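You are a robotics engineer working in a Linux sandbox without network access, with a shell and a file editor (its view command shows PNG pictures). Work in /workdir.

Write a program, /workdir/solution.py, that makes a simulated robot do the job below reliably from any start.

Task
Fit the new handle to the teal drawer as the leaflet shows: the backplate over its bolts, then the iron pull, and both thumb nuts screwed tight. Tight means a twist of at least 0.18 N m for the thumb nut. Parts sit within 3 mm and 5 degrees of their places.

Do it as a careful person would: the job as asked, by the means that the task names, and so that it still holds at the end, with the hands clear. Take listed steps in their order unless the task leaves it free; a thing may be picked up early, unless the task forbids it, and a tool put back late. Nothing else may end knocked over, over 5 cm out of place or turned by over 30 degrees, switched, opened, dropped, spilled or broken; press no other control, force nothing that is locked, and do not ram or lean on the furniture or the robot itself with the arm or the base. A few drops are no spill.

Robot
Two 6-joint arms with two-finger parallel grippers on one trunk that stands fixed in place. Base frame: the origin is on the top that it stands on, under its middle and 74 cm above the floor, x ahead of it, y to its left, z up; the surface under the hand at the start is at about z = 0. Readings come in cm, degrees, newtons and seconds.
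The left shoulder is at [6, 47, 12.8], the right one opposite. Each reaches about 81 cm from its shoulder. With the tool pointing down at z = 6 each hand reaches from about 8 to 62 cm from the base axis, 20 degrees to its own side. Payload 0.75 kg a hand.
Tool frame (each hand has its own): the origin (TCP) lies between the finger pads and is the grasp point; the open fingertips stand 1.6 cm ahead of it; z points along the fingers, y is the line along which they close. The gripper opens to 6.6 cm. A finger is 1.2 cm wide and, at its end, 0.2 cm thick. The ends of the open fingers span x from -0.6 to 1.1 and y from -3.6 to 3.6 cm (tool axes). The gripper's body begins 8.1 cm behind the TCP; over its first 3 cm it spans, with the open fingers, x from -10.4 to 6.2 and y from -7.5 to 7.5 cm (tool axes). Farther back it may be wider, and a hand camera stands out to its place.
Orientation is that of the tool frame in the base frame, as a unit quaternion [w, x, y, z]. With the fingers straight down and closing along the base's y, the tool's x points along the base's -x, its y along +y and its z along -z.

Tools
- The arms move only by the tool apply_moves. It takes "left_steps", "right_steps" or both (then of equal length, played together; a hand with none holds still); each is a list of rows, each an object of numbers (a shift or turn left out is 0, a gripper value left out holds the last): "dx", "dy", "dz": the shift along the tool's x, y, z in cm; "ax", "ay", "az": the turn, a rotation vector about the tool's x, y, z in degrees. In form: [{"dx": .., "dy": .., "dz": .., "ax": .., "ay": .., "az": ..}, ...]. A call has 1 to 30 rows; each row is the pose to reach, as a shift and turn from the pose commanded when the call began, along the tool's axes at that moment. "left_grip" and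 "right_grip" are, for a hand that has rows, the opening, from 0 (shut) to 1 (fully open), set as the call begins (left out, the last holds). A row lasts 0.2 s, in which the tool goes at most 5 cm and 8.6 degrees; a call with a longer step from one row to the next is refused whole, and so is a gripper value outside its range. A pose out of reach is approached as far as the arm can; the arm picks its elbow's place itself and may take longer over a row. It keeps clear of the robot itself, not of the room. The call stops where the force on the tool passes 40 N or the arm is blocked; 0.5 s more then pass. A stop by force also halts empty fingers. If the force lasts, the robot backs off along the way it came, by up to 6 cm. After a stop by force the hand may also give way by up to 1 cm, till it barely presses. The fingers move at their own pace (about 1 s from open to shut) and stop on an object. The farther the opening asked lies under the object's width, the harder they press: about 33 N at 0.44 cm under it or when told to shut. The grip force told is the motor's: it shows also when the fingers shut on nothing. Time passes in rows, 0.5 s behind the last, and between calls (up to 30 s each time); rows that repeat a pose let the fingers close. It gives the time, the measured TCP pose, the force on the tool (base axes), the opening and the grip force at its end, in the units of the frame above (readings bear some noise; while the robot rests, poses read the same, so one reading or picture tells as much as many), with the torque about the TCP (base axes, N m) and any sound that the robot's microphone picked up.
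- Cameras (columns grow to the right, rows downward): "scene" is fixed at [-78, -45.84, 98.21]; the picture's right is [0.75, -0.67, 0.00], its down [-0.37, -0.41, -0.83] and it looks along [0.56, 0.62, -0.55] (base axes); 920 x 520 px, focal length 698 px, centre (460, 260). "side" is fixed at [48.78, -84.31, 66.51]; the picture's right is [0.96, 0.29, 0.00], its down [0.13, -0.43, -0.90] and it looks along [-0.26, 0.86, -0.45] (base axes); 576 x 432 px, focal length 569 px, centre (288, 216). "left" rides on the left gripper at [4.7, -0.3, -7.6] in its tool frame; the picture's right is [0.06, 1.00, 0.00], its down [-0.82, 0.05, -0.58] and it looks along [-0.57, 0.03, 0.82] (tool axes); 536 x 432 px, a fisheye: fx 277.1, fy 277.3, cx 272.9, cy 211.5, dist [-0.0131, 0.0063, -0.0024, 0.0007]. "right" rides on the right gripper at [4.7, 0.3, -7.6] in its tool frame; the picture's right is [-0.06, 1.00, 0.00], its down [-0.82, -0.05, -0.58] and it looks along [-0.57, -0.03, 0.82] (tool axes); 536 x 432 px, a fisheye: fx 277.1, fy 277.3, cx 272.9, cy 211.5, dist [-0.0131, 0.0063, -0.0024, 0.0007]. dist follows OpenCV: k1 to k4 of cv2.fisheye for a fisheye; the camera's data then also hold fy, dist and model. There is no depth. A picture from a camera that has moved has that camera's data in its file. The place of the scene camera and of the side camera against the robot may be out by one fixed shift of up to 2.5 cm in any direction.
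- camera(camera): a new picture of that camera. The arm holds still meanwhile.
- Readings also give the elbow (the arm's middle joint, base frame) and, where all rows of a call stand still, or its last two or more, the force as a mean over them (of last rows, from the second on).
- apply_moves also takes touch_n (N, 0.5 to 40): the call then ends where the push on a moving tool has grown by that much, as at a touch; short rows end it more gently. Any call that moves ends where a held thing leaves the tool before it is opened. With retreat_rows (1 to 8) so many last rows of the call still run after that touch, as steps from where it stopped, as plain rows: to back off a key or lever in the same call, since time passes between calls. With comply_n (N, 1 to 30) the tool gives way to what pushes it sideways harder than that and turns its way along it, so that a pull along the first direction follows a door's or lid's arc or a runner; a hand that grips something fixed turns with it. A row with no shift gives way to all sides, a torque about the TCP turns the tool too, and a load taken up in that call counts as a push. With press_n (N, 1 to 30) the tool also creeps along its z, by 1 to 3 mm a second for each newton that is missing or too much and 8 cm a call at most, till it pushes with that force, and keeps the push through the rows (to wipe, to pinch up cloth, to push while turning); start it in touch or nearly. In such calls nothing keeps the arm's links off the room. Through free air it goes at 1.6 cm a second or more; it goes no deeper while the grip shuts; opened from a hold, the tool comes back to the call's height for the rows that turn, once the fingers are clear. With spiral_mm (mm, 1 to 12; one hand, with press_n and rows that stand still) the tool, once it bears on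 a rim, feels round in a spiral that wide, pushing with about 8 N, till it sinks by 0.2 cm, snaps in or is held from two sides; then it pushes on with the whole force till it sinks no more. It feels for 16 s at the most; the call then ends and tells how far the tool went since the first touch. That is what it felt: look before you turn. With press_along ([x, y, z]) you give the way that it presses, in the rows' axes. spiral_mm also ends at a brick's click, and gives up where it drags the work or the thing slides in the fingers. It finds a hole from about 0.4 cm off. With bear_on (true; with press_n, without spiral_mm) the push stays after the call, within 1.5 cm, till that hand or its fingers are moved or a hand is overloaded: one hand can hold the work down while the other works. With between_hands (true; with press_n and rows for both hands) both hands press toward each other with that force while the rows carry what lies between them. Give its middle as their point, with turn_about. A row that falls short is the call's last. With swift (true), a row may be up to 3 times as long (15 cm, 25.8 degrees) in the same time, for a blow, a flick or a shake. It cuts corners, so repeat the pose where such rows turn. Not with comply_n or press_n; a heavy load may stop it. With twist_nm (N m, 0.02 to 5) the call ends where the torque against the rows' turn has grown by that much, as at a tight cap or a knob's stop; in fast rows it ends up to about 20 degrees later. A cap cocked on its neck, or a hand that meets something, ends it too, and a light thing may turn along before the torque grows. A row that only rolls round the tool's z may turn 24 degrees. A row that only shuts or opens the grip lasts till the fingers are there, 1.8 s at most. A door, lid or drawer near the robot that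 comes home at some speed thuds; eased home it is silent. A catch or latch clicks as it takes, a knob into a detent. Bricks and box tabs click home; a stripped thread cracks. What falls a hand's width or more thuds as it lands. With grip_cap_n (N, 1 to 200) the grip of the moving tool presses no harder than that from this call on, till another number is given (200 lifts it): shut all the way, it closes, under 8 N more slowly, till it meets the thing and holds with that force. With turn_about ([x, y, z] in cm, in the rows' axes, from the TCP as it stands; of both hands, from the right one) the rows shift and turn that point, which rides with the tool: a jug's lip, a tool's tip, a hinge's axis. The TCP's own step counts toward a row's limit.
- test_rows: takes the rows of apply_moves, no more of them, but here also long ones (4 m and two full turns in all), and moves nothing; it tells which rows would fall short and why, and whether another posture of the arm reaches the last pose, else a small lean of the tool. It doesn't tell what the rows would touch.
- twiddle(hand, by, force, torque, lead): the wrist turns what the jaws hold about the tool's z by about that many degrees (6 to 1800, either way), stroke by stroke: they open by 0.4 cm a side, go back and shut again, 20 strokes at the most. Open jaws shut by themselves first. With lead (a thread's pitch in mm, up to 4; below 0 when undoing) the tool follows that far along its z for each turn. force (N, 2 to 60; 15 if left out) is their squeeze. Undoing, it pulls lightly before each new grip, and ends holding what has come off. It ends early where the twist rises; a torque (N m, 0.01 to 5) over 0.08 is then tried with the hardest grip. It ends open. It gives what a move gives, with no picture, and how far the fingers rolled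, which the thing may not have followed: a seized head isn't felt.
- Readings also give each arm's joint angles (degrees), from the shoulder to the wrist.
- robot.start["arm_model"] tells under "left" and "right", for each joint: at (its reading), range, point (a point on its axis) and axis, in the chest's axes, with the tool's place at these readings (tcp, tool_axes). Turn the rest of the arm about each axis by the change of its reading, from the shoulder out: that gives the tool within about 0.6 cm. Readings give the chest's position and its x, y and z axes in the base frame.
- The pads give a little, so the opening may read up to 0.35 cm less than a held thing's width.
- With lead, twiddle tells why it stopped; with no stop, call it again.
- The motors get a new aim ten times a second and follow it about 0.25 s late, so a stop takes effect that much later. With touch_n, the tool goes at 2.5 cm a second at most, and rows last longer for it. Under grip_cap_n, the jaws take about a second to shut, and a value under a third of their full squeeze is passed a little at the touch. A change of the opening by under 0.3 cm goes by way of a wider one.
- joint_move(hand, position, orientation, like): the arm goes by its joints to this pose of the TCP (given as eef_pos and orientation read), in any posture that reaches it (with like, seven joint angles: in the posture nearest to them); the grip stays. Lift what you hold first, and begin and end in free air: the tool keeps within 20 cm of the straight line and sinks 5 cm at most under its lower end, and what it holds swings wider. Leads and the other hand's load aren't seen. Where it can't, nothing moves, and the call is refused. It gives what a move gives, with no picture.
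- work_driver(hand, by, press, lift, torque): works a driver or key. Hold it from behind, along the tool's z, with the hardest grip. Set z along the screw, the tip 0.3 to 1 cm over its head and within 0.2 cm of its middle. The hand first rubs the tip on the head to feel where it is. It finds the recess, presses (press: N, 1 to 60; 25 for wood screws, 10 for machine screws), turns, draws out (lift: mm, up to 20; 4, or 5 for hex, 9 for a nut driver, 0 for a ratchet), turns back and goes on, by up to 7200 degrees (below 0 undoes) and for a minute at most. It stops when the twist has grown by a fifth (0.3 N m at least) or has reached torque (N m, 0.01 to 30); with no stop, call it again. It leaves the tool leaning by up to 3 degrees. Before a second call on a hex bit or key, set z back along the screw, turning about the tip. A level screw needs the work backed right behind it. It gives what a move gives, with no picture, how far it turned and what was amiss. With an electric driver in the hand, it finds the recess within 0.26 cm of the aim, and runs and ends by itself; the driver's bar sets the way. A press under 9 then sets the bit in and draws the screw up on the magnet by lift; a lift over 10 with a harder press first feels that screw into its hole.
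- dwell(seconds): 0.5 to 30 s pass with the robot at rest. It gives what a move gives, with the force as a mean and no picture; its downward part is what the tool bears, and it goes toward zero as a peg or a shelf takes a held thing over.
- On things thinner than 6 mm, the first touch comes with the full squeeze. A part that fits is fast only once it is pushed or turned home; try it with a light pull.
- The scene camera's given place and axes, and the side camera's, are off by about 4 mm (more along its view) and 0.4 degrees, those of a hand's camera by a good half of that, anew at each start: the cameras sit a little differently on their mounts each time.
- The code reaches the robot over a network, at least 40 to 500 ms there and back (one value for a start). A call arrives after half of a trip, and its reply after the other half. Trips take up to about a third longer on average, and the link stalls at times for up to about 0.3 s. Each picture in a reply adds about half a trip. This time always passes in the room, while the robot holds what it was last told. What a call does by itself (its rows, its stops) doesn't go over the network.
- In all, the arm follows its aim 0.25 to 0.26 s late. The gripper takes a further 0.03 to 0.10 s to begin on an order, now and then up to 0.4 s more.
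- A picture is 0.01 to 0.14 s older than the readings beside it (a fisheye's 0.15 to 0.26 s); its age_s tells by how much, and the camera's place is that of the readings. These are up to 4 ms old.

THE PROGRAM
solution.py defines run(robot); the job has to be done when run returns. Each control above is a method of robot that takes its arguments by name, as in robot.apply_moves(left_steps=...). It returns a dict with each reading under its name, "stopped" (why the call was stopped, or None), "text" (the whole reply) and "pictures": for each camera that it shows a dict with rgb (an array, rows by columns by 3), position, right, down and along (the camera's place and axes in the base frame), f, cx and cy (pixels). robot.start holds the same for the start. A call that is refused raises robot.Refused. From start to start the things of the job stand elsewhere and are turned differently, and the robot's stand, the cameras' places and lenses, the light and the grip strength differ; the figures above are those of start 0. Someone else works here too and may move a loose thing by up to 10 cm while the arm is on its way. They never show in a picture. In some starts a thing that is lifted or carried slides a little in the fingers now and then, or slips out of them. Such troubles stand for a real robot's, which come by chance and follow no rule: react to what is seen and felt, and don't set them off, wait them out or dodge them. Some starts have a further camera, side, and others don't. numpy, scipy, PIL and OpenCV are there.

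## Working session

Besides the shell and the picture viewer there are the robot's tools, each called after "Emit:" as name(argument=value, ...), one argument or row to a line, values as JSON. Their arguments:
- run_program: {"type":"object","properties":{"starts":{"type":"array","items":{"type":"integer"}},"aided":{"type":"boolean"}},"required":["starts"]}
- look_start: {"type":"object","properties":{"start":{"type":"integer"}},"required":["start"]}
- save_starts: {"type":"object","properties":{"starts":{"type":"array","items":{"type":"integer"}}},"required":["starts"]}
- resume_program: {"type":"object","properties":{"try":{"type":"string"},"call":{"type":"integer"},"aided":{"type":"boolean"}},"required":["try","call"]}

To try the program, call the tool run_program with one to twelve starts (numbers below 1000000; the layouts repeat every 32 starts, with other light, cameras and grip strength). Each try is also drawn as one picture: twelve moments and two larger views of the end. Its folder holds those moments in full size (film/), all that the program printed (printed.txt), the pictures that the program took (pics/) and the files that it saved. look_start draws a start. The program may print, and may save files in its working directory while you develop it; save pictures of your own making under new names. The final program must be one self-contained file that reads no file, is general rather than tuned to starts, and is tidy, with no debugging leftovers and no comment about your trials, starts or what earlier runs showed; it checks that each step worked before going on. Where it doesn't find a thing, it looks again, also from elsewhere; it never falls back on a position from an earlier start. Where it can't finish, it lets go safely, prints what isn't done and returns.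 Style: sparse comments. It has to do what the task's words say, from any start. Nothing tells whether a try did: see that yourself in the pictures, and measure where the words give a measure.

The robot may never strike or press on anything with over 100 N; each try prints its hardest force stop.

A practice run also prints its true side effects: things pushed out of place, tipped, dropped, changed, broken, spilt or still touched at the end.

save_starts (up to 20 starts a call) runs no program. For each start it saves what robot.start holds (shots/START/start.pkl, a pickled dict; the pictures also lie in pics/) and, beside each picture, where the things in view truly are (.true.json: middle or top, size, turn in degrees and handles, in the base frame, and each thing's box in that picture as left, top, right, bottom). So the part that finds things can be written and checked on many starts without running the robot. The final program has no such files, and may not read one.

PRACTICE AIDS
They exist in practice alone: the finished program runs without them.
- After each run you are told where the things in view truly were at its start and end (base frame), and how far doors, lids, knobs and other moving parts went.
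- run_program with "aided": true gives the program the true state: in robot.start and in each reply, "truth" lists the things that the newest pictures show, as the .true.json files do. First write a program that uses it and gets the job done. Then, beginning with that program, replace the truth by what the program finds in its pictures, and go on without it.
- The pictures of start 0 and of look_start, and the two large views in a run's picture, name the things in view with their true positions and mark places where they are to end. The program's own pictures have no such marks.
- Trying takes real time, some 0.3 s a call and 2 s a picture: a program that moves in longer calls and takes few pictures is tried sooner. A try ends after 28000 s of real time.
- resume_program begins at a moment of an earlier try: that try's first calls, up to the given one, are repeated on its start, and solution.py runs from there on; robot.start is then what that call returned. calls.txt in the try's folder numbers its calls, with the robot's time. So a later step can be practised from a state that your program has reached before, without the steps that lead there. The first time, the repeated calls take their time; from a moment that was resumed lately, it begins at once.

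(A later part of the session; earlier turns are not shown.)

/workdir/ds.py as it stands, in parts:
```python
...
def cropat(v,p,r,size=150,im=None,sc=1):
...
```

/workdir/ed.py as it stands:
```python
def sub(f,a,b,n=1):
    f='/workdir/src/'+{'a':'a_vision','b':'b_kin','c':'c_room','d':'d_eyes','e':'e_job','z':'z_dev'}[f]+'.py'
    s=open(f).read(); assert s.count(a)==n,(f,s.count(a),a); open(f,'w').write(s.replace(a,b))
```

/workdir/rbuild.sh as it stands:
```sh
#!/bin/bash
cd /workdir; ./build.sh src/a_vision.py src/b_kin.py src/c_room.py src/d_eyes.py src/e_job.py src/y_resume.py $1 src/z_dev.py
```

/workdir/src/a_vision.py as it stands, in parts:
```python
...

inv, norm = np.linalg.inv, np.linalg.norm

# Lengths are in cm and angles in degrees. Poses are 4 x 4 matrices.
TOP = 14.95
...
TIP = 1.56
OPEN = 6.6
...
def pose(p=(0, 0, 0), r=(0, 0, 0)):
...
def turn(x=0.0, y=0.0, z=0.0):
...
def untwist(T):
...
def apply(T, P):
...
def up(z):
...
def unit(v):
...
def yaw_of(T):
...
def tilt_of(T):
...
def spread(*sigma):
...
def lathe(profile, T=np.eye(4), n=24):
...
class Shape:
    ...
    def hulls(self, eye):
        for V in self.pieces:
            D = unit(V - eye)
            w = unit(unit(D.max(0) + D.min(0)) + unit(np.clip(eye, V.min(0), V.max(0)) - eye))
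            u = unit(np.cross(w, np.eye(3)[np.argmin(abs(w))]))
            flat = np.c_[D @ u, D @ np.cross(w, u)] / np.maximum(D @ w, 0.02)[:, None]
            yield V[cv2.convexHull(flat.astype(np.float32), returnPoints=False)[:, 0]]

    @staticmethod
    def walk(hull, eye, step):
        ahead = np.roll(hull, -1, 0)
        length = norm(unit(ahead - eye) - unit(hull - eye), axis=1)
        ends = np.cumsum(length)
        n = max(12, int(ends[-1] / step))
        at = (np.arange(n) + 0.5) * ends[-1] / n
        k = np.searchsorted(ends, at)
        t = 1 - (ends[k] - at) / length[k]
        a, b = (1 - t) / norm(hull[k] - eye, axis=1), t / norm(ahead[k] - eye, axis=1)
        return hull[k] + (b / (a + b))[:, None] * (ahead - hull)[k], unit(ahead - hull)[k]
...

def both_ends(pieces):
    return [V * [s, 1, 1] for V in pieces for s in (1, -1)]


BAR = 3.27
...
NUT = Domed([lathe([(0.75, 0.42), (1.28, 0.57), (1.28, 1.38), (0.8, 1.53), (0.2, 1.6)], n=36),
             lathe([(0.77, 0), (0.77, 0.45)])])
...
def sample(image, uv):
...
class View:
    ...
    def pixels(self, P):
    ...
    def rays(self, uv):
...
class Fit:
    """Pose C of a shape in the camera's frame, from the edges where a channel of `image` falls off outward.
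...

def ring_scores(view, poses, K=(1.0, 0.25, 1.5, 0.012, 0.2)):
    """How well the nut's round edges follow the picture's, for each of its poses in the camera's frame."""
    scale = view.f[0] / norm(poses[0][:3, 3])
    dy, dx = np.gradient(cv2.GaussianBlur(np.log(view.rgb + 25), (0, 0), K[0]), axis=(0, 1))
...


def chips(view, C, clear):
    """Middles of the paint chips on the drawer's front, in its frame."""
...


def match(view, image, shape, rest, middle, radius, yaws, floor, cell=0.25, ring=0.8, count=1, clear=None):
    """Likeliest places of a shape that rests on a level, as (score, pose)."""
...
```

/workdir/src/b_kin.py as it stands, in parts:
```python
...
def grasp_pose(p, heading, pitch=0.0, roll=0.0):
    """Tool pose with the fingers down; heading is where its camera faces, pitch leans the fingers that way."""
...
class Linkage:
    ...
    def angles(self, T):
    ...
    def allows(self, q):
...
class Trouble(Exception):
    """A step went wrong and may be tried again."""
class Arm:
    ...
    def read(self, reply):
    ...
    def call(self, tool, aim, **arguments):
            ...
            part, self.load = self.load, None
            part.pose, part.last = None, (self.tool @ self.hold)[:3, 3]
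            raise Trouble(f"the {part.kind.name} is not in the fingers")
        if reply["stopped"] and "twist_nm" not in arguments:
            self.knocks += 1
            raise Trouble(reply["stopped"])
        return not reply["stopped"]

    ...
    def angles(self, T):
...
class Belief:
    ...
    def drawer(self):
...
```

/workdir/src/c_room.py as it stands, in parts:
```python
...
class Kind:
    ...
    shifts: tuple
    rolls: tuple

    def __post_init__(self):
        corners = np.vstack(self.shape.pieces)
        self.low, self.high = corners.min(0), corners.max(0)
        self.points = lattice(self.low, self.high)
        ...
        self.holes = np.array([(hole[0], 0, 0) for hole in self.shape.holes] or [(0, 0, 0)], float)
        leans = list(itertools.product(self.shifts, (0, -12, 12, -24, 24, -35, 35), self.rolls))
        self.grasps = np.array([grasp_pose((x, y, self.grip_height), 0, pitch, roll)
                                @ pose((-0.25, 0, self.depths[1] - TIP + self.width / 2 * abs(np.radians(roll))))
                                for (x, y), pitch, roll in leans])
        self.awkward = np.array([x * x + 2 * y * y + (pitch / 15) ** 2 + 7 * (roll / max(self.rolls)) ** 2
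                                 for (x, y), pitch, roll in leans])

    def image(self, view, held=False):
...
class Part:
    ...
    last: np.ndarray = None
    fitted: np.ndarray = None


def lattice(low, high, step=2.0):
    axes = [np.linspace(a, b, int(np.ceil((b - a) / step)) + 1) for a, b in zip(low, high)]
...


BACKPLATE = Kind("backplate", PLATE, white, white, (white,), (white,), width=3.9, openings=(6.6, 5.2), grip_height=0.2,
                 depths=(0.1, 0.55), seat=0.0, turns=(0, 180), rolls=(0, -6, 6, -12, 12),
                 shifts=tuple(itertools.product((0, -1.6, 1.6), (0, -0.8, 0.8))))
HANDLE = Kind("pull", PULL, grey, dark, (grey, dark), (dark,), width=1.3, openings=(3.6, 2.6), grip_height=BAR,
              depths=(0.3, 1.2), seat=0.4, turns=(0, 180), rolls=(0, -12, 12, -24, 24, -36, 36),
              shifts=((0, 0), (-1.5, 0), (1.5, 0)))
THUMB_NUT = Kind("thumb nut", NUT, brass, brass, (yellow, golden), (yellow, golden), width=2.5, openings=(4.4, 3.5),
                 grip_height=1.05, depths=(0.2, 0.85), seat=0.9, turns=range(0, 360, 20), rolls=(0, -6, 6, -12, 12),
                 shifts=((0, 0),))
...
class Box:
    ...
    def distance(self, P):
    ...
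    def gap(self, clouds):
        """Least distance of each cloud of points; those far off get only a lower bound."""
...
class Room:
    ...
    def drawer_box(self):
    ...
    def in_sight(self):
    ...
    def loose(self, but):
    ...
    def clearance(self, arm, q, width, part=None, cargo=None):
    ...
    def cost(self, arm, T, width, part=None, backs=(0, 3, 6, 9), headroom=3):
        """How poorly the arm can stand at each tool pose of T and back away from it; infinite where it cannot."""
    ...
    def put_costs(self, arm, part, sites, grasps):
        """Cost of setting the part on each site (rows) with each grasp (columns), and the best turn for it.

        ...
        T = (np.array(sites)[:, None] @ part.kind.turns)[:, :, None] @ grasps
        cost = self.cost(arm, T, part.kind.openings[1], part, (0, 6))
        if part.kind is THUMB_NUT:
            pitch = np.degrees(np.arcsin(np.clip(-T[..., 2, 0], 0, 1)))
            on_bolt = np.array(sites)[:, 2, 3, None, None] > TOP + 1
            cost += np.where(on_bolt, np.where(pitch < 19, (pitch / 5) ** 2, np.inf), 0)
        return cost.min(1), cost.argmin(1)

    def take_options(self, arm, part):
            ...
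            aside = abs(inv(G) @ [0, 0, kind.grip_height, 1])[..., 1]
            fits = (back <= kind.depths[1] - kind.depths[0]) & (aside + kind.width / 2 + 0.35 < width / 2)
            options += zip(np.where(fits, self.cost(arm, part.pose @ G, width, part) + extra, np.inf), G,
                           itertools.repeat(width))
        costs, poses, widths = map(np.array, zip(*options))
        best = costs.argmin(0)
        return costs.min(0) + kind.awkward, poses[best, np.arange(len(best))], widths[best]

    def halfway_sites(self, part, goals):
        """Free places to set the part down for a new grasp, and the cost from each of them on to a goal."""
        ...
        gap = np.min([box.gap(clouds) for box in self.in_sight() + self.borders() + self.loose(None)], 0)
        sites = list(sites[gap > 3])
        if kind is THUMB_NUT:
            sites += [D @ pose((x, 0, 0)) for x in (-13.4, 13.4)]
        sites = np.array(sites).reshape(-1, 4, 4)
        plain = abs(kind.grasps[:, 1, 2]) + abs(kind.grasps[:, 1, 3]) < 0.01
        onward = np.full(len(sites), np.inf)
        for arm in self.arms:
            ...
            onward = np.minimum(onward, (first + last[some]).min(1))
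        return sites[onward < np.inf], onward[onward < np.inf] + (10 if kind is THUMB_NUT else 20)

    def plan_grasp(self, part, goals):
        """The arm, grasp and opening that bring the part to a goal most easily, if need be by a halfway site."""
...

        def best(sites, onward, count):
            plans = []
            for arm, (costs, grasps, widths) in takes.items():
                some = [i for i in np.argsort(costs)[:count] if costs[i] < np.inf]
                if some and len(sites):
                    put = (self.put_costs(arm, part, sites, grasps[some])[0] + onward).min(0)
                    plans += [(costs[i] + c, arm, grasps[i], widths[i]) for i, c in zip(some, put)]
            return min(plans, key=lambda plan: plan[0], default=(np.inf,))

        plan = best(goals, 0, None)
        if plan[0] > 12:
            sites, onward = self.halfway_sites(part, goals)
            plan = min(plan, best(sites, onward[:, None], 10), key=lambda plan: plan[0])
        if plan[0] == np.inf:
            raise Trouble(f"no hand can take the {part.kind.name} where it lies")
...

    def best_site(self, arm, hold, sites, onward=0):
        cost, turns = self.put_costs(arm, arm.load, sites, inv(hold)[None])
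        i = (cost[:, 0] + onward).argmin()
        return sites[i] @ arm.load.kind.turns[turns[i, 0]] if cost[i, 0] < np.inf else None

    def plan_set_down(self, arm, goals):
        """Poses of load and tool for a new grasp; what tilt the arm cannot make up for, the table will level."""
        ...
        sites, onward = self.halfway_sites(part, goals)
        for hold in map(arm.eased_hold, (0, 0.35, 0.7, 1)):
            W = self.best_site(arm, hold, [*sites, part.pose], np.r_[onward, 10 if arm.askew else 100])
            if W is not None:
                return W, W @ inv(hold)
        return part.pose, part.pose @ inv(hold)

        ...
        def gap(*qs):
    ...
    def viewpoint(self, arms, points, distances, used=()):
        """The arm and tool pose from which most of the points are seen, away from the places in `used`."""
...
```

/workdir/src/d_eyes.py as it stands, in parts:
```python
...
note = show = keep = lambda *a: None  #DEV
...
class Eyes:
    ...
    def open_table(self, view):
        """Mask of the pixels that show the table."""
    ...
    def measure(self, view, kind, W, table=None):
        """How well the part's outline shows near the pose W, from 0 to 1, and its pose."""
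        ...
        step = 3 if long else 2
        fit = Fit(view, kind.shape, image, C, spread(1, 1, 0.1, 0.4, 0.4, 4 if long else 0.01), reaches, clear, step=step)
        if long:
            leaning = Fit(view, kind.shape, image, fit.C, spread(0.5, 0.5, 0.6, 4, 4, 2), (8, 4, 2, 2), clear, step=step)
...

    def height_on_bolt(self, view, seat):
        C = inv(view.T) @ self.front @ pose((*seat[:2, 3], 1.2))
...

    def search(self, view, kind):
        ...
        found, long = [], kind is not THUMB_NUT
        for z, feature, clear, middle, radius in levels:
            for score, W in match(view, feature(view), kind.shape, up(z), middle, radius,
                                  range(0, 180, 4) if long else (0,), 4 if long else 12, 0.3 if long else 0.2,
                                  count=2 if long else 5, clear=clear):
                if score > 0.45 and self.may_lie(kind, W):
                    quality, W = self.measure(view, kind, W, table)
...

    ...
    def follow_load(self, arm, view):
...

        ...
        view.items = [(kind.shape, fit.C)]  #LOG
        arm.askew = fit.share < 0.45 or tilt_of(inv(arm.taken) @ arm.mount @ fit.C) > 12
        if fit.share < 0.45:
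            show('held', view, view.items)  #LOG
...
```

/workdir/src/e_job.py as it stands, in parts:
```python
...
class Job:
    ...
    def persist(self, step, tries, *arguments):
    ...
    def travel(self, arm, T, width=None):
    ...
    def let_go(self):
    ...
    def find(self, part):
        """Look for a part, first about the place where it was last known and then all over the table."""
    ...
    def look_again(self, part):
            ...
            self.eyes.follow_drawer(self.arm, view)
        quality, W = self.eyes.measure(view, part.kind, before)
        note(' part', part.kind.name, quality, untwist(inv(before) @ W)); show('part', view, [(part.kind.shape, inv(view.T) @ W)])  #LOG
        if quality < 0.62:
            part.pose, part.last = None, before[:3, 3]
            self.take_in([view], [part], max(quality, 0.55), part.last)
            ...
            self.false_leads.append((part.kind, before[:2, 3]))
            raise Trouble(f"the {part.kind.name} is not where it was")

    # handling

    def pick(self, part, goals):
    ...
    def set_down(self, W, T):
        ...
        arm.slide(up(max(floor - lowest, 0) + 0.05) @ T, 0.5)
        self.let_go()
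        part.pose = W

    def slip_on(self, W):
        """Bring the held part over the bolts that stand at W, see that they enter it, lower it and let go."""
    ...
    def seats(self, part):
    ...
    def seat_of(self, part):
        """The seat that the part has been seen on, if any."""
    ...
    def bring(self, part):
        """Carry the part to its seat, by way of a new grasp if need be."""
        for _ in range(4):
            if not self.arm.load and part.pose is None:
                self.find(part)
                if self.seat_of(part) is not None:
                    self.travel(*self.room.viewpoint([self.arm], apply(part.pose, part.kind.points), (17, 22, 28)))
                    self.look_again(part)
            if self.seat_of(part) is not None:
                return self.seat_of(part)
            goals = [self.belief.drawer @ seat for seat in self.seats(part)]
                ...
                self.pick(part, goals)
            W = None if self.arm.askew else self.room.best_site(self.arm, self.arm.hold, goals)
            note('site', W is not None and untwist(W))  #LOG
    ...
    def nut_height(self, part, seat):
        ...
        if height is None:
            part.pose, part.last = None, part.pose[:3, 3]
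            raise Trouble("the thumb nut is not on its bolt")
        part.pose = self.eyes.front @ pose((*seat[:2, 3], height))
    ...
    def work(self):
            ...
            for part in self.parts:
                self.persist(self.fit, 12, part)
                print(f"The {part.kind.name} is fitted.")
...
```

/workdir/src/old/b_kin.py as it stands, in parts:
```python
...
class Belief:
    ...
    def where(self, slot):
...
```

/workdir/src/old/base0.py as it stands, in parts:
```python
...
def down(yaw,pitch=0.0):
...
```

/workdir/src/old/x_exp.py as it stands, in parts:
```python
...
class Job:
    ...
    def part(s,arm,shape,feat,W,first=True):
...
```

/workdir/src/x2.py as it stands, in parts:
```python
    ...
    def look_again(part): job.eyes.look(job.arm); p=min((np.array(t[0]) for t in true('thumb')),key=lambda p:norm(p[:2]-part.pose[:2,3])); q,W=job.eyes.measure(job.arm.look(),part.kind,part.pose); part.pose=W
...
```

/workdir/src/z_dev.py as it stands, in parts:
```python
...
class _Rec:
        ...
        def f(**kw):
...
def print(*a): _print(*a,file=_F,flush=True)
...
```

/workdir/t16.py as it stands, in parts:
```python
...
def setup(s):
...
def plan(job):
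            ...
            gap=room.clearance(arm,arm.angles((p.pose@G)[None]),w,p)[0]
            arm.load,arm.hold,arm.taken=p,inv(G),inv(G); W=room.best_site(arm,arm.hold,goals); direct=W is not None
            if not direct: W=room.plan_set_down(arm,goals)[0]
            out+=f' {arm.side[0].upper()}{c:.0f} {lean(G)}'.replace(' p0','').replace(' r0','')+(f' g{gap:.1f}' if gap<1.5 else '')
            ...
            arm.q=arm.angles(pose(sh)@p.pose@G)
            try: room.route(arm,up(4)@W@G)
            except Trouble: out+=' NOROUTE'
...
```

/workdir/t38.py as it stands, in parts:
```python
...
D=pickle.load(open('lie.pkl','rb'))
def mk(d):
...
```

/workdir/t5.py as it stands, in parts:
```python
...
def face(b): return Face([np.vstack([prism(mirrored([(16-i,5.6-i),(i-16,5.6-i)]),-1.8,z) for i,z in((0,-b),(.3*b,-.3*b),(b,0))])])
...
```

```bash
cd /workdir && cat > t40.py <<'E'
from t38 import *
R=pickle.load(open('lie_r.pkl','rb')); SH=np.array([r[0] for r in R]); RS=np.array([r[1] for r in R]); c=np.array([abs(d['tilt']-np.array([0,45,90,180])).argmin() for d in D])
T=RS[:,0]+30*SH; S=np.array([T[:,TT==t].max(1) for t in (0,45,90,180)]).T
own=S[np.arange(len(S)),c]; S2=S.copy(); S2[np.arange(len(S)),c]=-99; m=own-S2.max(1); I=np.argsort(m)[:20]
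for i in I: print(D[i]['name'],D[i]['tilt'],round(norm(D[i]['p']-D[i]['T'][:3,3])),S[i].round(0),SH[i,:2].round(2))
ims=[cropat(mk(D[i]),D[i]['p'],2.2,130) for i in I]; cv2.imwrite('v/a.png',np.vstack([np.hstack(ims[:10]),np.hstack(ims[10:])]))
E
python3 t40.py
```

```text
029/28:111 180 18 [58. 25. 25. 15.] [0.83 0.54]
029/28:97 180 18 [56. 25. 26. 14.] [0.76 0.54]
029/28:83 180 18 [56. 25. 24. 14.] [0.76 0.52]
029/28:55 180 18 [57. 25. 26. 16.] [0.77 0.58]
029/28:69 180 18 [52. 25. 25. 15.] [0.67 0.54]
024/9:88 0 18 [39. 30. 32. 46.] [0.77 1.  ]
028/26:257 0 18 [54. 40. 10. 61.] [1. 1.]
028/18:261 90 12 [19. 13. 13. 11.] [0.42 0.42]
029/26:44 0 18 [53. 40. 10. 58.] [0.98 0.97]
029/16:148 0 17 [51. 50. 29. 56.] [0.79 0.89]
024/9:85 0 23 [38. 41. 32. 39.] [0.81 1.  ]
029/16:30 0 14 [53. 55. 26. 46.] [0.79 0.92]
029/26:67 180 14 [58. 44. 17. 56.] [0.97 0.88]
028/16:119 0 21 [42. 43. 31. 39.] [0.82 0.92]
029/26:70 180 10 [54. 37. 15. 54.] [0.88 0.89]
024/11:100 0 22 [40. 39. 27. 37.] [0.94 0.91]
028/18:264 90 9 [21. 22. 23.  6.] [0.4  0.46]
024/11:97 0 16 [39. 38. 16. 29.] [0.66 0.77]
028/26:260 0 13 [54. 37. 13. 53.] [1. 1.]
029/16:27 0 19 [50. 49. 26. 44.] [0.81 0.88]
```

View /workdir/v/a.png

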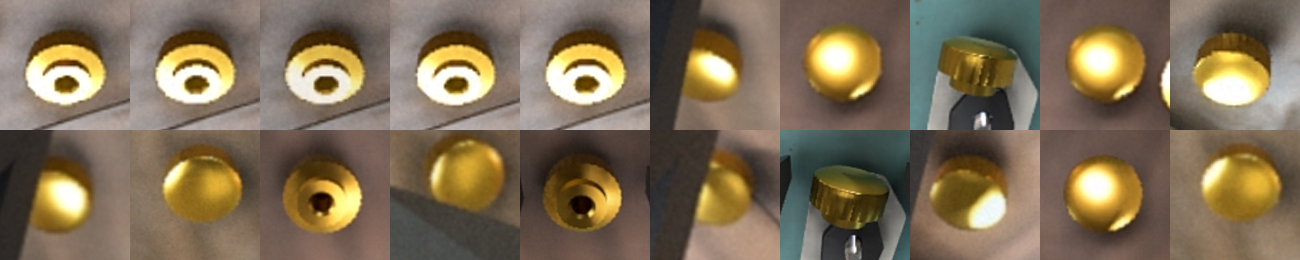

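```bash
cd /workdir && cat > t41.py <<'E'
from t38 import *
def hole(view,C):
    light=np.log(view.r+view.g+40); out=lathe([(1,0)],n=16)
    middles=np.array([(x,y,0) for x,y in itertools.product(np.linspace(-.5,.5,21),repeat=2)])[:,None]
    rings=[sample(light,view.pixels(apply(C,middles+r*out))) for r in (0.12,0.2,0.28,0.35,0.5)]
    ok=sample(view.clear,view.pixels(apply(C,middles+.5*out))).min(1)
    return (np.percentile(rings[-1]-np.min(rings[:-1],0),20,axis=1)*ok).max()
def one2(d):
    v=mk(d); im=THUMB_NUT.image(v); W=pose(d['p']-[0,0,.9]); f=Fit(v,NUT,im,inv(v.T)@W,spread(1,1,.1,.4,.4,.01),(16,8,4,2,2),step=2)
    return hole(v,f.C@up(1.8))
if __name__=='__main__':
    h=np.array(Pool(2).map(one2,D)); t=np.array([d['tilt'] for d in D])
    for a in (0,45,90): print(a,np.sort(h[t==a])[-8:].round(2))
    print(np.sort(h[t==180]).round(2))
    R=pickle.load(open('lie_r.pkl','rb')); SH=np.array([r[0] for r in R]); RS=np.array([r[1][0] for r in R])
    for nm,T in (('share',SH*30),('both',SH*30+RS)):
        S=np.array([T[:,TT==t].max(1) for t in (0,45,90)]).T; cen=np.array([sample(np.float32(d['clear']),mk(d).pixels(apply(inv(d['T']),d['p']+lathe([(1.5,0)])))).min()>.5 for d in D])
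        print(nm,'upright',np.sort((S[:,1:].max(1)-S[:,0])[(t==0)&cen])[-10:].round(1),'45',(S[:,1]-S[:,0])[t==45].round(1),'90',np.sort((S[:,2]-S[:,:2].max(1))[t==90])[:8].round(1))
E
python3 t41.py
```

```text
0 [0.18 0.19 0.19 0.21 0.22 0.24 0.24 0.27]
45 [-0.    0.01  0.09]
90 [0.17 0.18 0.18 0.19 0.19 0.19 0.22 0.26]
[0.3  0.31 0.32 0.38 0.39 0.4  0.41 0.58 0.58 0.62 0.74 0.89 0.97 0.98 0.99 1.   1.01 1.01 1.01 1.02 1.03 1.04 1.04 1.04 1.05 1.05 1.09 1.1  1.16 1.41 1.59 1.61 1.61 1.64 1.86]
share upright [-0.3 -0.2 -0.2 -0.2 -0.   0.4  1.7  2.2  2.7  4. ] 45 [6.5 8.4 7.7] 90 [3.  5.  7.7 7.8 7.8 8.1 8.6 8.8]
both upright [-8.1 -7.9 -7.7 -6.8 -6.1 -4.3 -1.2 -1.  -0.7  2. ] 45 [14.8 18.1 23.4] 90 [-5.8  0.6  1.3  4.1  5.3  5.7  6.1  6.1]
```

```bash
cd /workdir && cat > t41.py <<'E'
from t38 import *
def hole(view,C):
    light=np.log(view.r+view.g+40); out=lathe([(1,0)],n=16)
    middles=np.array([(x,y,0) for x,y in itertools.product(np.linspace(-.5,.5,21),repeat=2)])[:,None]
    at=lambda r:sample(light,view.pixels(apply(C,middles+r*out)))
    ok=sample(view.clear,view.pixels(apply(C,middles+.5*out))).min(1)
    inner=np.min([at(r) for r in (0.12,0.2,0.28,0.35)],0); f1,f2=at(.5),at(.62); face=np.hstack([f1,f2])
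    a=np.percentile(f1-inner,20,axis=1); b=np.percentile(f1-inner,40,axis=1); sd=face.std(1); flat=abs(f1-f2).mean(1)
    return [(x*ok).max() for x in (a,a-sd,a-2*sd,a/(sd+.05),b/(sd+.05),a/(flat+.03),a/(flat+sd+.05))]
def one2(d):
    v=mk(d); im=THUMB_NUT.image(v); W=pose(d['p']-[0,0,.9]); f=Fit(v,NUT,im,inv(v.T)@W,spread(1,1,.1,.4,.4,.01),(16,8,4,2,2),step=2)
    return hole(v,f.C@up(1.8))
if __name__=='__main__':
    h=np.array(Pool(2).map(one2,D)); t=np.array([d['tilt'] for d in D]); X=[]
    for f,(x,y),r in (('d126_052',(421,165),31),('d129_053',(414,210),42),('d132_054',(414,261),56)):
        d=dict(D[0]); d['rgb']=cv2.resize(cv2.imread(f'runs/028_start19/{f}_part.jpg'),(536,432),interpolation=cv2.INTER_AREA)[...,::-1]; v=mk(d); v.clear[:]=1
        ray=v.rays((x/1.5,y/1.5)); C=pose(ray*(277*1.28/(r/1.5)-.8),np.degrees(np.cross([0,0,1],ray))); X.append(hole(v,C))
    for k in range(h.shape[1]): print(np.sort(h[t<100,k])[-5:].round(2),np.sort(h[t==180,k])[:8].round(2),np.array(X)[:,k].round(2))
E
python3 t41.py
```

```text
[0.22 0.24 0.24 0.26 0.27] [0.3  0.31 0.32 0.38 0.39 0.4  0.41 0.58] [0.49 0.44 0.54]
[0.02 0.02 0.02 0.05 0.09] [0.13 0.16 0.28 0.3  0.3  0.35 0.36 0.39] [0.45 0.4  0.42]
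[-0. -0. -0.  0.  0.] [-0.04  0.02  0.19  0.21  0.29  0.3   0.31  0.32] [0.4  0.35 0.3 ]
[0.8  0.88 0.89 1.   1.2 ] [1.34 1.58 2.6  2.77 2.79 2.99 4.08 4.12] [5.15 4.62 3.12]
[1.23 1.24 1.3  1.34 1.43] [2.18 2.47 2.98 3.14 3.24 3.61 4.88 5.14] [6.04 5.14 3.37]
[2.41 2.44 2.88 3.08 3.72] [4.09 4.79 6.14 6.33 6.74 7.25 7.36 7.84] [10.01 10.13 10.81]
[0.62 0.63 0.68 0.75 0.86] [1.07 1.35 2.03 2.11 2.25 2.68 2.78 3.26] [4.21 4.06 2.67]
```

```bash
cd /workdir && cat > t42.py <<'E'
from t16 import *
def scan(job,p,tag):
    room=job.room; print(tag,p.pose[:2,3],'drawer',untwist(job.belief.drawer)[[0,1,5]],'rel',(inv(job.belief.drawer)@p.pose)[:2,3])
    O=np.array(list(itertools.product(range(0,360,10),range(-54,55,6),range(-42,43,6))))
    T=np.array([grasp_pose(p.pose[:3,3]+[0,0,1.05],*o)@pose((-.25,0,-.8)) for o in O])
    for arm in job.arms:
        q=arm.angles(T); ok=arm.links.allows(q); g=np.full(len(T),-9.); 
        if ok.any(): g[ok]=room.clearance(arm,q[ok],3.5,p)
        c=room.cost(arm,T,3.5,p)
        print(' ',arm.side,ok.sum(),(g>.3).sum(),np.isfinite(c).sum(),*[f"|r{r}: {O[m][g[m].argmax()]} {g[m].max():.1f} {c[m].min():.0f}" for r in (0,12,24,42) for m in [abs(O[:,2])<=r]])
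job=setup(23); scan(job,min(job.parts[2:],key=lambda p:abs(p.pose[0,3]-33.8)),'23')
job=setup(19); job.parts[2].pose=pose((13.4,6.8,0)); scan(job,job.parts[2],'19')
job=setup(15); scan(job,min(job.parts[2:],key=lambda p:abs(p.pose[0,3]-24.9)),'15')
E
python3 t42.py; python3 mont.py v/a.png 2 0.9 runs/027_start23/film/11*.png
```

```text
23 [33.8 -0.8] drawer [ 25.    8.2 -90. ] rel [9.  8.8]
  left 4038 45 31 |r0: [210  48   0] 1.5 7 |r12: [210  48   0] 1.5 6 |r24: [210  48   0] 1.5 6 |r42: [210  48   0] 1.5 6
  right 4347 60 44 |r0: [150  48   0] 1.5 7 |r12: [150  48   0] 1.5 5 |r24: [150  48   0] 1.5 5 |r42: [150  48   0] 1.5 5
19 [13.4  6.8] drawer [  30.9   11.5 -165. ] rel [18.12  0.01]
  left 6562 4 3 |r0: [170 -30   0] 0.3 11 |r12: [170 -36   6] 0.5 10 |r24: [170 -36   6] 0.5 10 |r42: [170 -36   6] 0.5 10
  right 4248 1 0 |r0: [170 -30   0] 0.3 inf |r12: [170 -30   0] 0.3 inf |r24: [170 -30   0] 0.3 inf |r42: [170 -30   0] 0.3 inf
15 [24.9 -7.3] drawer [  24.6    5.4 -174. ] rel [ 1.03 12.66]
  left 3548 136 85 |r0: [250   0   0] 1.2 5 |r12: [250 -12  12] 2.0 3 |r24: [250 -12  12] 2.0 1 |r42: [250 -12  12] 2.0 1
  right 6344 1276 1236 |r0: [280 -12   0] 2.7 0 |r12: [280 -12   0] 2.7 0 |r24: [280 -12   0] 2.7 0 |r42: [280 -12   0] 2.7 0
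```

```bash
cd /workdir && python3 t16.py > plan_old.txt; python3 - <<'E'
from ed import sub
s=open('src/a_vision.py').read()
a=s.index('def ring_scores'); b=s.index('def chips')
s=s[:a]+'''def shows_hole(view, C):
    """Whether a dark hole in an even face lies on top of the nut whose outline is at C, so that it is upside down."""
    light, rim = np.log(view.r + view.g + 40), lathe([(1, 0)], n=16)
    middles = np.array([(x, y, 1.8) for x, y in itertools.product(np.linspace(-0.5, 0.5, 21), repeat=2)])
    rings = [view.pixels(apply(C, middles[:, None] + r * rim)) for r in (0.12, 0.2, 0.28, 0.35, 0.5, 0.62)]
    *inside, near, far = (sample(light, uv) for uv in rings)
    depth = np.percentile(near - np.min(inside, 0), 40, axis=1) * sample(view.clear, rings[4]).min(1)
    note(' hole', (depth / (np.hstack([near, far]).std(1) + 0.05)).max())  #LOG
    return (depth > 1.8 * (np.hstack([near, far]).std(1) + 0.05)).any()


'''+s[b:]
a=s.index('''
    @staticmethod
    def rings'''); b=s.index('\n\ndef both_ends')
s=s[:a]+s[b:]
s=s.replace("inv, norm = np.linalg.inv, np.linalg.norm\n","inv, norm = np.linalg.inv, np.linalg.norm\nnote = lambda *a: None  #DEV\n")
open('src/a_vision.py','w').write(s)

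sub('c','''    rolls: tuple

''','''    rolls: tuple
    pitches: tuple = (12, 24, 35, 46)
    topples: tuple = ()

''')
sub('c','''        leans = list(itertools.product(self.shifts, (0, -12, 12, -24, 24, -35, 35), self.rolls))
''','''        self.topples = [up(-apply(R, corners)[:, 2].min()) @ R for R in self.topples]
        leans = list(itertools.product(self.shifts, either_way(self.pitches), either_way(self.rolls)))
''')
sub('c','''        self.awkward = np.array([x * x + 2 * y * y + (pitch / 15) ** 2 + 7 * (roll / max(self.rolls)) ** 2
                                 for (x, y), pitch, roll in leans])
''','''        self.awkward = np.array([x * x + 2 * y * y + min(abs(pitch) / 15, 3) ** 2
                                 + 7 * min(abs(roll) / min(self.rolls[-1], 36), 1.2) ** 2
                                 for (x, y), pitch, roll in leans])

    def landing(self, grasp):
        """A hand can lean only so far, so a toppled part is set down askew, or on its side for a further turn.

        Gives the grasp as if the part then stood upright, and the cost of what remains to be done.
        """
        axis = np.cross(grasp[:3, 2], (0, 0, 1)) * (1, self is THUMB_NUT, 0) + 1e-9
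        lean = np.degrees(np.arctan2(norm(axis), -grasp[2, 2]))
        rest = 0 if lean < 74 else 95 if lean < 150 else 180
        askew = np.clip(lean - rest - 36, 0, 7 if rest else 24)
        pivot = up(self.grip_height)
        return pivot @ pose(r=-(rest + askew) * unit(axis)) @ inv(pivot) @ grasp, rest / 4 + (askew / 10) ** 2
''')
sub('c','''def lattice(low''','''def either_way(values):
    return [0] + [way * value for value in values for way in (-1, 1)]


def lattice(low''')
sub('c','''rolls=(0, -6, 6, -12, 12),
                 shifts=tuple(itertools.product((0, -1.6, 1.6), (0, -0.8, 0.8))))''','''rolls=(6, 12),
                 shifts=tuple(itertools.product(either_way((1.6, 4)), either_way((0.8,)))))''')
sub('c','''rolls=(0, -12, 12, -24, 24, -36, 36),
              shifts=((0, 0), (-1.5, 0), (1.5, 0)))''','''rolls=(12, 24, 36, 48, 60, 70, 99),
              shifts=((0, 0), (-1.5, 0), (1.5, 0)), topples=(turn(x=99),))''')
sub('c','''rolls=(0, -6, 6, -12, 12),
                 shifts=((0, 0),))''','''rolls=(6, 12),
                 shifts=((0, 0),), pitches=(12, 24, 35, 46, 56, 66, 90, 134, 144, 175),
                 topples=tuple(turn(y=tilt) @ up(-0.8) for tilt in (45, 90, 180)))''')
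sub('c','''        cost = self.cost(arm, T, part.kind.openings[1], part, (0, 6))
        if part.kind is THUMB_NUT:
            pitch = np.degrees(np.arcsin(np.clip(-T[..., 2, 0], 0, 1)))
            on_bolt = np.array(sites)[:, 2, 3, None, None] > TOP + 1
            cost += np.where(on_bolt, np.where(pitch < 19, (pitch / 5) ** 2, np.inf), 0)
''','''        cost = self.cost(arm, T, part.kind.openings[1], part, (0, 6))
        level = np.array(sites)[:, 2, 3, None, None]
        cost[(level > TOP - 1) & (T[..., 2, 2] > -0.65)] = np.inf
        if part.kind is THUMB_NUT:
            pitch = np.degrees(np.arcsin(np.clip(-T[..., 2, 0], 0, 1)))
            cost += np.where(level > TOP + 1, np.where(pitch < 19, (pitch / 5) ** 2, np.inf), 0)
''')
sub('c','''            fits = (back <= kind.depths[1] - kind.depths[0]) & (aside + kind.width / 2 + 0.35 < width / 2)
            options += zip(np.where(fits, self.cost(arm, part.pose @ G, width, part) + extra, np.inf), G,
                           itertools.repeat(width))
''','''            fits = (back <= kind.depths[1] - kind.depths[0]) & (aside + kind.width / 2 + 0.35 < width / 2)
            fits &= T[..., 2, 2] < -0.55
            cost = np.full(fits.shape, np.inf)
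            cost[fits] = self.cost(arm, part.pose @ G[fits], width, part) + extra + 4 * T[fits][:, 2, 1] ** 2
            options += zip(cost, G, itertools.repeat(width))
''')
sub('c','''        sites = list(sites[gap > 3])
        if kind is THUMB_NUT:
            sites += [D @ pose((x, 0, 0)) for x in (-13.4, 13.4)]
        sites = np.array(sites).reshape(-1, 4, 4)
        plain = abs(kind.grasps[:, 1, 2]) + abs(kind.grasps[:, 1, 3]) < 0.01
''','''        toppled = tilt_of(part.pose) > 20
        sites, cramped = sites[gap > 3], toppled * np.maximum(12 - gap[gap > 3], 0)
        if kind is THUMB_NUT and not toppled:
            sites, cramped = np.array([*sites, *(D @ pose((x, 0, 0)) for x in (-13.4, 13.4))]), 0
        plain = (abs(kind.grasps[:, 1, 2]) + abs(kind.grasps[:, 1, 3]) < 0.01) & (kind.awkward < 8.5)
''')
sub('c','''        return sites[onward < np.inf], onward[onward < np.inf] + (10 if kind is THUMB_NUT else 20)
''','''        onward += cramped + 0.05 * norm((sites - part.pose)[:, :2, 3], axis=1) + (9 if kind is THUMB_NUT else 19)
        return sites[onward < np.inf], onward[onward < np.inf]
''')
sub('c','''        def best(sites, onward, count):
            plans = []
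            for arm, (costs, grasps, widths) in takes.items():
                some = [i for i in np.argsort(costs)[:count] if costs[i] < np.inf]
                if some and len(sites):
                    put = (self.put_costs(arm, part, sites, grasps[some])[0] + onward).min(0)
                    plans += [(costs[i] + c, arm, grasps[i], widths[i]) for i, c in zip(some, put)]
            return min(plans, key=lambda plan: plan[0], default=(np.inf,))

        plan = best(goals, 0, None)
        if plan[0] > 12:
            sites, onward = self.halfway_sites(part, goals)
            plan = min(plan, best(sites, onward[:, None], 10), key=lambda plan: plan[0])
''','''        def best(sites, onward, count, landing):
            plans = []
            for arm, (costs, grasps, widths) in takes.items():
                puts, extra = map(np.array, zip(*map(landing, grasps)))
                some = [i for i in np.argsort(costs + extra)[:count] if costs[i] < np.inf]
                if some and len(sites):
                    put = (self.put_costs(arm, part, sites, puts[some])[0] + onward).min(0)
                    plans += [(costs[i] + extra[i] + c, arm, grasps[i], widths[i]) for i, c in zip(some, put)]
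            return min(plans, key=lambda plan: plan[0], default=(np.inf,))

        plan = best(goals, 0, None, lambda grasp: (grasp, 0))
        if plan[0] > 12:
            sites, onward = self.halfway_sites(part, goals)
            plan = min(plan, best(sites, onward[:, None], 10, part.kind.landing), key=lambda plan: plan[0])
''')
sub('c','''    def best_site(self, arm, hold, sites, onward=0):
        cost, turns = self.put_costs(arm, arm.load, sites, inv(hold)[None])
''','''    def best_site(self, arm, grasp, sites, onward=0):
        cost, turns = self.put_costs(arm, arm.load, sites, grasp[None])
''')
sub('c','''        for hold in map(arm.eased_hold, (0, 0.35, 0.7, 1)):
            W = self.best_site(arm, hold, [*sites, part.pose], np.r_[onward, 10 if arm.askew else 100])
            if W is not None:
                return W, W @ inv(hold)
''','''        back = np.inf if tilt_of(part.pose) > 20 else 10 if arm.askew else 100
        for hold in map(arm.eased_hold, (0, 0.35, 0.7, 1)):
            grasp, _ = part.kind.landing(inv(hold))
            W = self.best_site(arm, grasp, [*sites, part.pose], np.r_[onward, back])
            if W is not None:
                return W, W @ grasp
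''')
sub('e','self.room.best_site(self.arm, self.arm.hold, goals)','self.room.best_site(self.arm, inv(self.arm.hold), goals)')
E
sed -i 's/room.best_site(arm,arm.hold,goals)/room.best_site(arm,G,goals)/; s/if not direct: W=room.plan_set_down(arm,goals)\[0\]/T=W@G if direct else None\n            if not direct: W,T=room.plan_set_down(arm,goals)/; s/up(4)@W@G/up(4)@T/' t16.py; grep -n "def unit" -A2 src/a_vision.py; time python3 t16.py > plan_new.txt; sed -E 's/([LR])[0-9]+/\1/g' plan_old.txt > a.txt; sed -E 's/([LR])[0-9]+/\1/g' plan_new.txt > b.txt; diff a.txt b.txt | grep '^[<>]' | cut -c1-170
```

```text
61:def unit(v):
62-    return v / (norm(v, axis=-1, keepdims=True) + 1e-12)
63-
< 12 | L r-6 g1.0 | L r24 | R p-12 sr lean1 | L p-35 sl
> 12 | L r-6 g1.0 | L p-12 r12 g1.3 | R p-12 sr lean1 | L p-35 sl
< 23 | L r-6 g1.2 | L r-12 out2 | L p-24 g1.5 sl | FAIL
< 24 | L p12 | L p-12 r-12 out5 | R sr | R p-12 r6 >[14  2  0] L sl
> 23 | L r-6 g1.2 | L r-12 out2 | L p-24 g1.5 sl | L p46 g1.1 >[25 22 15] L sl
> 24 | L p12 | L p-12 r-12 out5 | R sr | R p-12 r6 >[14 -6  0] L sl
real	1m3.100s
user	1m53.772s
sys	0m1.244s
```

```bash
cd /workdir && python3 - <<'E'
from ed import sub
sub('c','''    pitches: tuple = (12, 24, 35, 46)
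''','''    pitches: tuple = (12, 24, 35, 46)
    most_lean: float = 54
''')
sub('c','''self.depths[1] - TIP + self.width / 2 * abs(np.radians(roll))))''','''self.depths[1] - TIP + self.width / 2 * np.radians(min(abs(roll), 12))))''')
sub('c','''        rest = 0 if lean < 74 else 95 if lean < 150 else 180
        askew = np.clip(lean - rest - 36, 0, 7 if rest else 24)
''','''        rest = 0 if lean < 85 else 95 if lean < 150 else 180
        askew = np.clip(lean - rest - self.most_lean, 0, 7 if rest else 25)
''')
sub('c','''openings=(3.6, 2.6), grip_height=BAR,
              depths=(0.3, 1.2), seat=0.4, turns=(0, 180), rolls=(12, 24, 36, 48, 60, 70, 99),''','''openings=(3.6, 2.6, 2.1), grip_height=BAR,
              depths=(0.1, 1.2), seat=0.4, turns=(0, 180), rolls=(12, 24, 36, 48, 64, 81, 99),''')
sub('c','''    fitted: np.ndarray = None
''','''    fitted: np.ndarray = None
    fell: bool = False
''')
# eyes
sub('d','''        fit = Fit(view, kind.shape, image, C, spread(1, 1, 0.1, 0.4, 0.4, 4 if long else 0.01), reaches, clear, step=step)
''','''        A = np.kron(np.eye(2), W[:3, :3].T)
        fit = Fit(view, kind.shape, image, C, A @ spread(1, 1, 0.1, 0.4, 0.4, 4 if long else 0.01 + 15 * norm(W[:2, 2])) @ A.T,
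                  reaches, clear, step=step)
''')
sub('d','''    def height_on_bolt(self''','''    def lie_of_nut(self, view, W):
        """Like `measure`, over all the ways in which a nut that fell can lie."""
        table, corners = self.open_table(view), apply(W, np.vstack(NUT.pieces))
        spot = pose((*corners.mean(0)[:2], corners[:, 2].min()))
        quality, upright = self.measure(view, THUMB_NUT, spot, table)
        *sideways, upside_down = THUMB_NUT.topples
        if shows_hole(view, inv(view.T) @ upright):
            return self.measure(view, THUMB_NUT, upright @ upside_down, table)
        others = [self.measure(view, THUMB_NUT, upright @ turn(z=yaw) @ lie, table)
                  for lie in sideways for yaw in range(0, 360, 30)]
        note(' lie', quality, np.array([q for q, _ in others]).reshape(2, -1).max(1))  #LOG
        return max((quality + 0.14, upright), *others, key=lambda found: found[0])

    def height_on_bolt(self''')
sub('d','''        for z, feature, clear, middle, radius in levels:
            for score, W in match(view, feature(view), kind.shape, up(z), middle, radius,
                                  range(0, 180, 4) if long else (0,), 4 if long else 12, 0.3 if long else 0.2,
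                                  count=2 if long else 5, clear=clear):
''','''        lies = [np.eye(4)] + [R @ lie for lie in kind.topples for R in kind.turns if long]
        for (z, feature, clear, middle, radius), lie in itertools.product(levels, lies):
            for score, W in match(view, feature(view), kind.shape, up(z) @ lie, middle, radius,
                                  range(0, 180, 4) if long else (0,), 4 if long else 12, 0.3 if long else 0.2,
                                  count=2 if long else 5, clear=clear):
''')
sub('d','''        arm.askew = fit.share < 0.45 or tilt_of(inv(arm.taken) @ arm.mount @ fit.C) > 12
''','''        arm.askew = (fit.share < 0.45 or tilt_of(inv(arm.taken) @ arm.mount @ fit.C) > 12
                     or (kind is THUMB_NUT and shows_hole(view, fit.C)))
''')
sub('b','''            part.pose, part.last = None, (self.tool @ self.hold)[:3, 3]
''','''            part.pose, part.last, part.fell = None, (self.tool @ self.hold)[:3, 3], True
''')
sub('b','''            self.knocks += 1
''','''            self.knocks += "left the tool" not in reply["stopped"]
''')
sub('e','''            part.pose, part.last = None, part.pose[:3, 3]
            raise Trouble("the thumb nut is not on its bolt")''','''            part.pose, part.last, part.fell = None, part.pose[:3, 3], True
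            raise Trouble("the thumb nut is not on its bolt")''')
sub('e','''        quality, W = self.eyes.measure(view, part.kind, before)
''','''        quality, W = self.eyes.measure(view, part.kind, before)
        if part.kind is THUMB_NUT and (part.fell or quality < 0.55):
            quality, W = self.eyes.lie_of_nut(view, W)
''')
sub('e','''            raise Trouble(f"the {part.kind.name} is not where it was")

    # handling''','''            raise Trouble(f"the {part.kind.name} is not where it was")
        part.fell = part.pose is not W and (part.fell or tilt_of(before) > 20)

    # handling''')
sub('e','''                self.find(part)
                if self.seat_of(part) is not None:
                    self.travel(*self.room.viewpoint([self.arm], apply(part.pose, part.kind.points), (17, 22, 28)))
                    self.look_again(part)
''','''                self.find(part)
            if not self.arm.load and part.fell:
                arms = [arm for arm in self.arms if arm.calibrated]
                self.travel(*self.room.viewpoint(arms, apply(part.pose, part.kind.points), (14, 18, 23, 30)), OPEN)
                self.look_again(part)
''')
sub('e','''        self.let_go()
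        part.pose = W

''','''        part.fell = arm.askew or tilt_of(part.pose) > 20
        self.let_go()
        part.pose = W

''')
sub('e',"for _ in range(4):\n            if not self.arm.load and part.pose is None","for _ in range(5):\n            if not self.arm.load and part.pose is None")
sub('e',"self.persist(self.fit, 12, part)","self.persist(self.fit, 16, part)")
E
cat > t43.py <<'E'
from t16 import *
def one(a):
    s,k,lie=a; job=setup(s); room=job.room; p=job.parts[k]; rng=np.random.default_rng(s*7+k+lie*1000)
    for q in job.parts[:k]: q.fitted=job.seats(q)[0]; q.pose=job.belief.drawer@q.fitted
    a,b=p.pose[:3,3]*[1,1,0],job.belief.drawer[:3,3]*[1,1,0]
    while 1:
        W=pose(a+(b-a)*rng.random()**2+[*rng.normal(0,5,2),0],(0,0,rng.uniform(0,360) if k>1 else yaw_of(p.pose)+rng.normal(0,30)))@(p.kind.topples[lie-1] if lie else np.eye(4))
        if min(x.distance(apply(W,p.kind.points)+[0,0,.1]).min() for x in room.in_sight()+room.loose(p))>.2 and W[0,3]>0: break
    p.pose=W; out=f'{s} {p.kind.name} {tilt_of(W):.0f} {W[:2,3].round()} d{room.drawer_box().distance(apply(W,(0,0,p.kind.grip_height))):.1f}'; goals=[job.belief.drawer@x for x in job.seats(p)]
    for i in range(5):
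        try: c,arm,G,w=room.plan_grasp(p,goals)
        except Trouble: return out+' FAIL'
        arm.load,arm.hold,arm.taken=p,inv(G),inv(G); out+=f' | {arm.side[0]}{c:.0f} {lean(p.pose@G)}'
        if room.best_site(arm,G,goals) is not None: return out
        W,T=room.plan_set_down(arm,goals); X=T@inv(G); t=tilt_of(X); arm.load=None; out+=f' >{lean(T)} t{t:.0f}'
        p.pose=W if t<35 else X
    return out+' LOOP'
if __name__=='__main__':
    for k,lie,n in eval(sys.argv[1]):
        R=Pool(2).map(one,[(s,k,lie) for s in range(n)]); bad=[r for r in R if 'FAIL' in r or 'LOOP' in r]
        print(k,lie,len(bad),'of',n,'bad; e.g.',[r for r in R if r not in bad][:1]); [print('   ',r[:170]) for r in bad[:6]]
E
time python3 t43.py "((2,3,16),(2,2,16),(2,1,16),(1,1,16),(0,0,24))"
```

```text
2 3 11 of 16 bad; e.g. ['2 thumb nut 180 [  3. -19.] d16.8 | r47 p-36 r0 >p49 r0 t95 | r48 p39 r1 >p38 r-5 t95 | l39 p-31 r14 >p54 r5 t12 | l0 p0 r0']
    0 thumb nut 180 [40. -3.] d18.5 | r49 p-36 r0 >p49 r0 t95 | l48 p5 r0 >p5 r0 t95 | l48 p5 r0 >p5 r0 t95 | l48 p5 r0 >p5 r0 t95 | l48 p5 r0 >p5 r0 t95 LOOP
    1 thumb nut 180 [25. -0.] d3.8 | r49 p-36 r0 >p49 r0 t95 | l47 p5 r0 >p5 r0 t95 | l46 p5 r0 >p5 r0 t95 | l46 p5 r0 >p5 r0 t95 | l46 p5 r0 >p5 r0 t95 LOOP
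    3 thumb nut 180 [ 30. -10.] d13.1 | r48 p-36 r0 >p49 r0 t95 | l46 p5 r0 >p5 r0 t95 | l46 p5 r0 >p5 r0 t95 | l45 p5 r0 >p5 r0 t95 | l46 p5 r0 >p5 r0 t95 LOOP
    5 thumb nut 180 [36.  3.] d3.7 | l53 p-36 r0 >p49 r0 t95 | l47 p5 r0 >p5 r0 t95 | l46 p5 r0 >p5 r0 t95 | l47 p5 r0 >p5 r0 t95 | l46 p5 r0 >p5 r0 t95 LOOP
    7 thumb nut 180 [ 27. -25.] d5.3 | r54 p-36 r0 >p49 r0 t95 | r48 p39 r0 >p39 r0 t95 | l47 p5 r0 >p5 r0 t95 | l47 p5 r0 >p5 r0 t95 | l45 p5 r0 >p5 r0 t95 LOOP
    8 thumb nut 180 [11.  3.] d13.6 | l45 p-36 r0 >p49 r0 t95 | l48 p5 r0 >p5 r0 t95 | l43 p5 r0 >p5 r0 t95 | l46 p5 r0 >p5 r0 t95 | l44 p5 r0 >p5 r0 t95 LOOP
2 2 1 of 16 bad; e.g. ['0 thumb nut 90 [34.  9.] d10.1 | l13 p44 r0']
    5 thumb nut 90 [37.  2.] d4.0 FAIL
2 1 1 of 16 bad; e.g. ['0 thumb nut 45 [31.  8.] d6.2 | l15 p-3 r-14']
    5 thumb nut 45 [35. -0.] d2.4 FAIL
1 1 6 of 16 bad; e.g. ['0 pull 99 [36. 22.] d10.3 | l52 p0 r18 >p0 r-56 t25 | l0 p0 r0']
    1 pull 99 [28. 47.] d33.6 | l61 p0 r0 >p0 r4 t95 FAIL
    4 pull 99 [23. 44.] d20.0 FAIL
    7 pull 99 [41. 43.] d32.8 FAIL
    10 pull 99 [34. 43.] d24.0 | l61 p0 r0 >p0 r-4 t95 FAIL
    12 pull 99 [38. 37.] d16.9 | l58 p0 r0 >p0 r4 t95 | l60 p0 r4 >p0 r4 t95 | l58 p0 r4 >p0 r4 t95 | l60 p0 r4 >p0 r4 t95 | l58 p0 r4 >p0 r4 t95 LOOP
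    15 pull 99 [23. 16.] d2.1 FAIL
0 0 4 of 24 bad; e.g. ['0 backplate 0 [32. 37.] d10.1 | l0 p0 r0']
    3 backplate 0 [24. 18.] d4.3 FAIL
    6 backplate 0 [25. 15.] d6.1 FAIL
    17 backplate 0 [29. 24.] d9.6 | l24 p0 r0 >p0 r0 t0 | l23 p0 r0 >p0 r0 t0 | l22 p0 r0 >p0 r0 t0 | l22 p0 r0 >p0 r0 t0 | l22 p0 r0 >p0 r0 t0 LOOP
    22 backplate 0 [38. 35.] d3.3 FAIL
real	1m32.357s
user	2m41.605s
sys	0m3.593s
```

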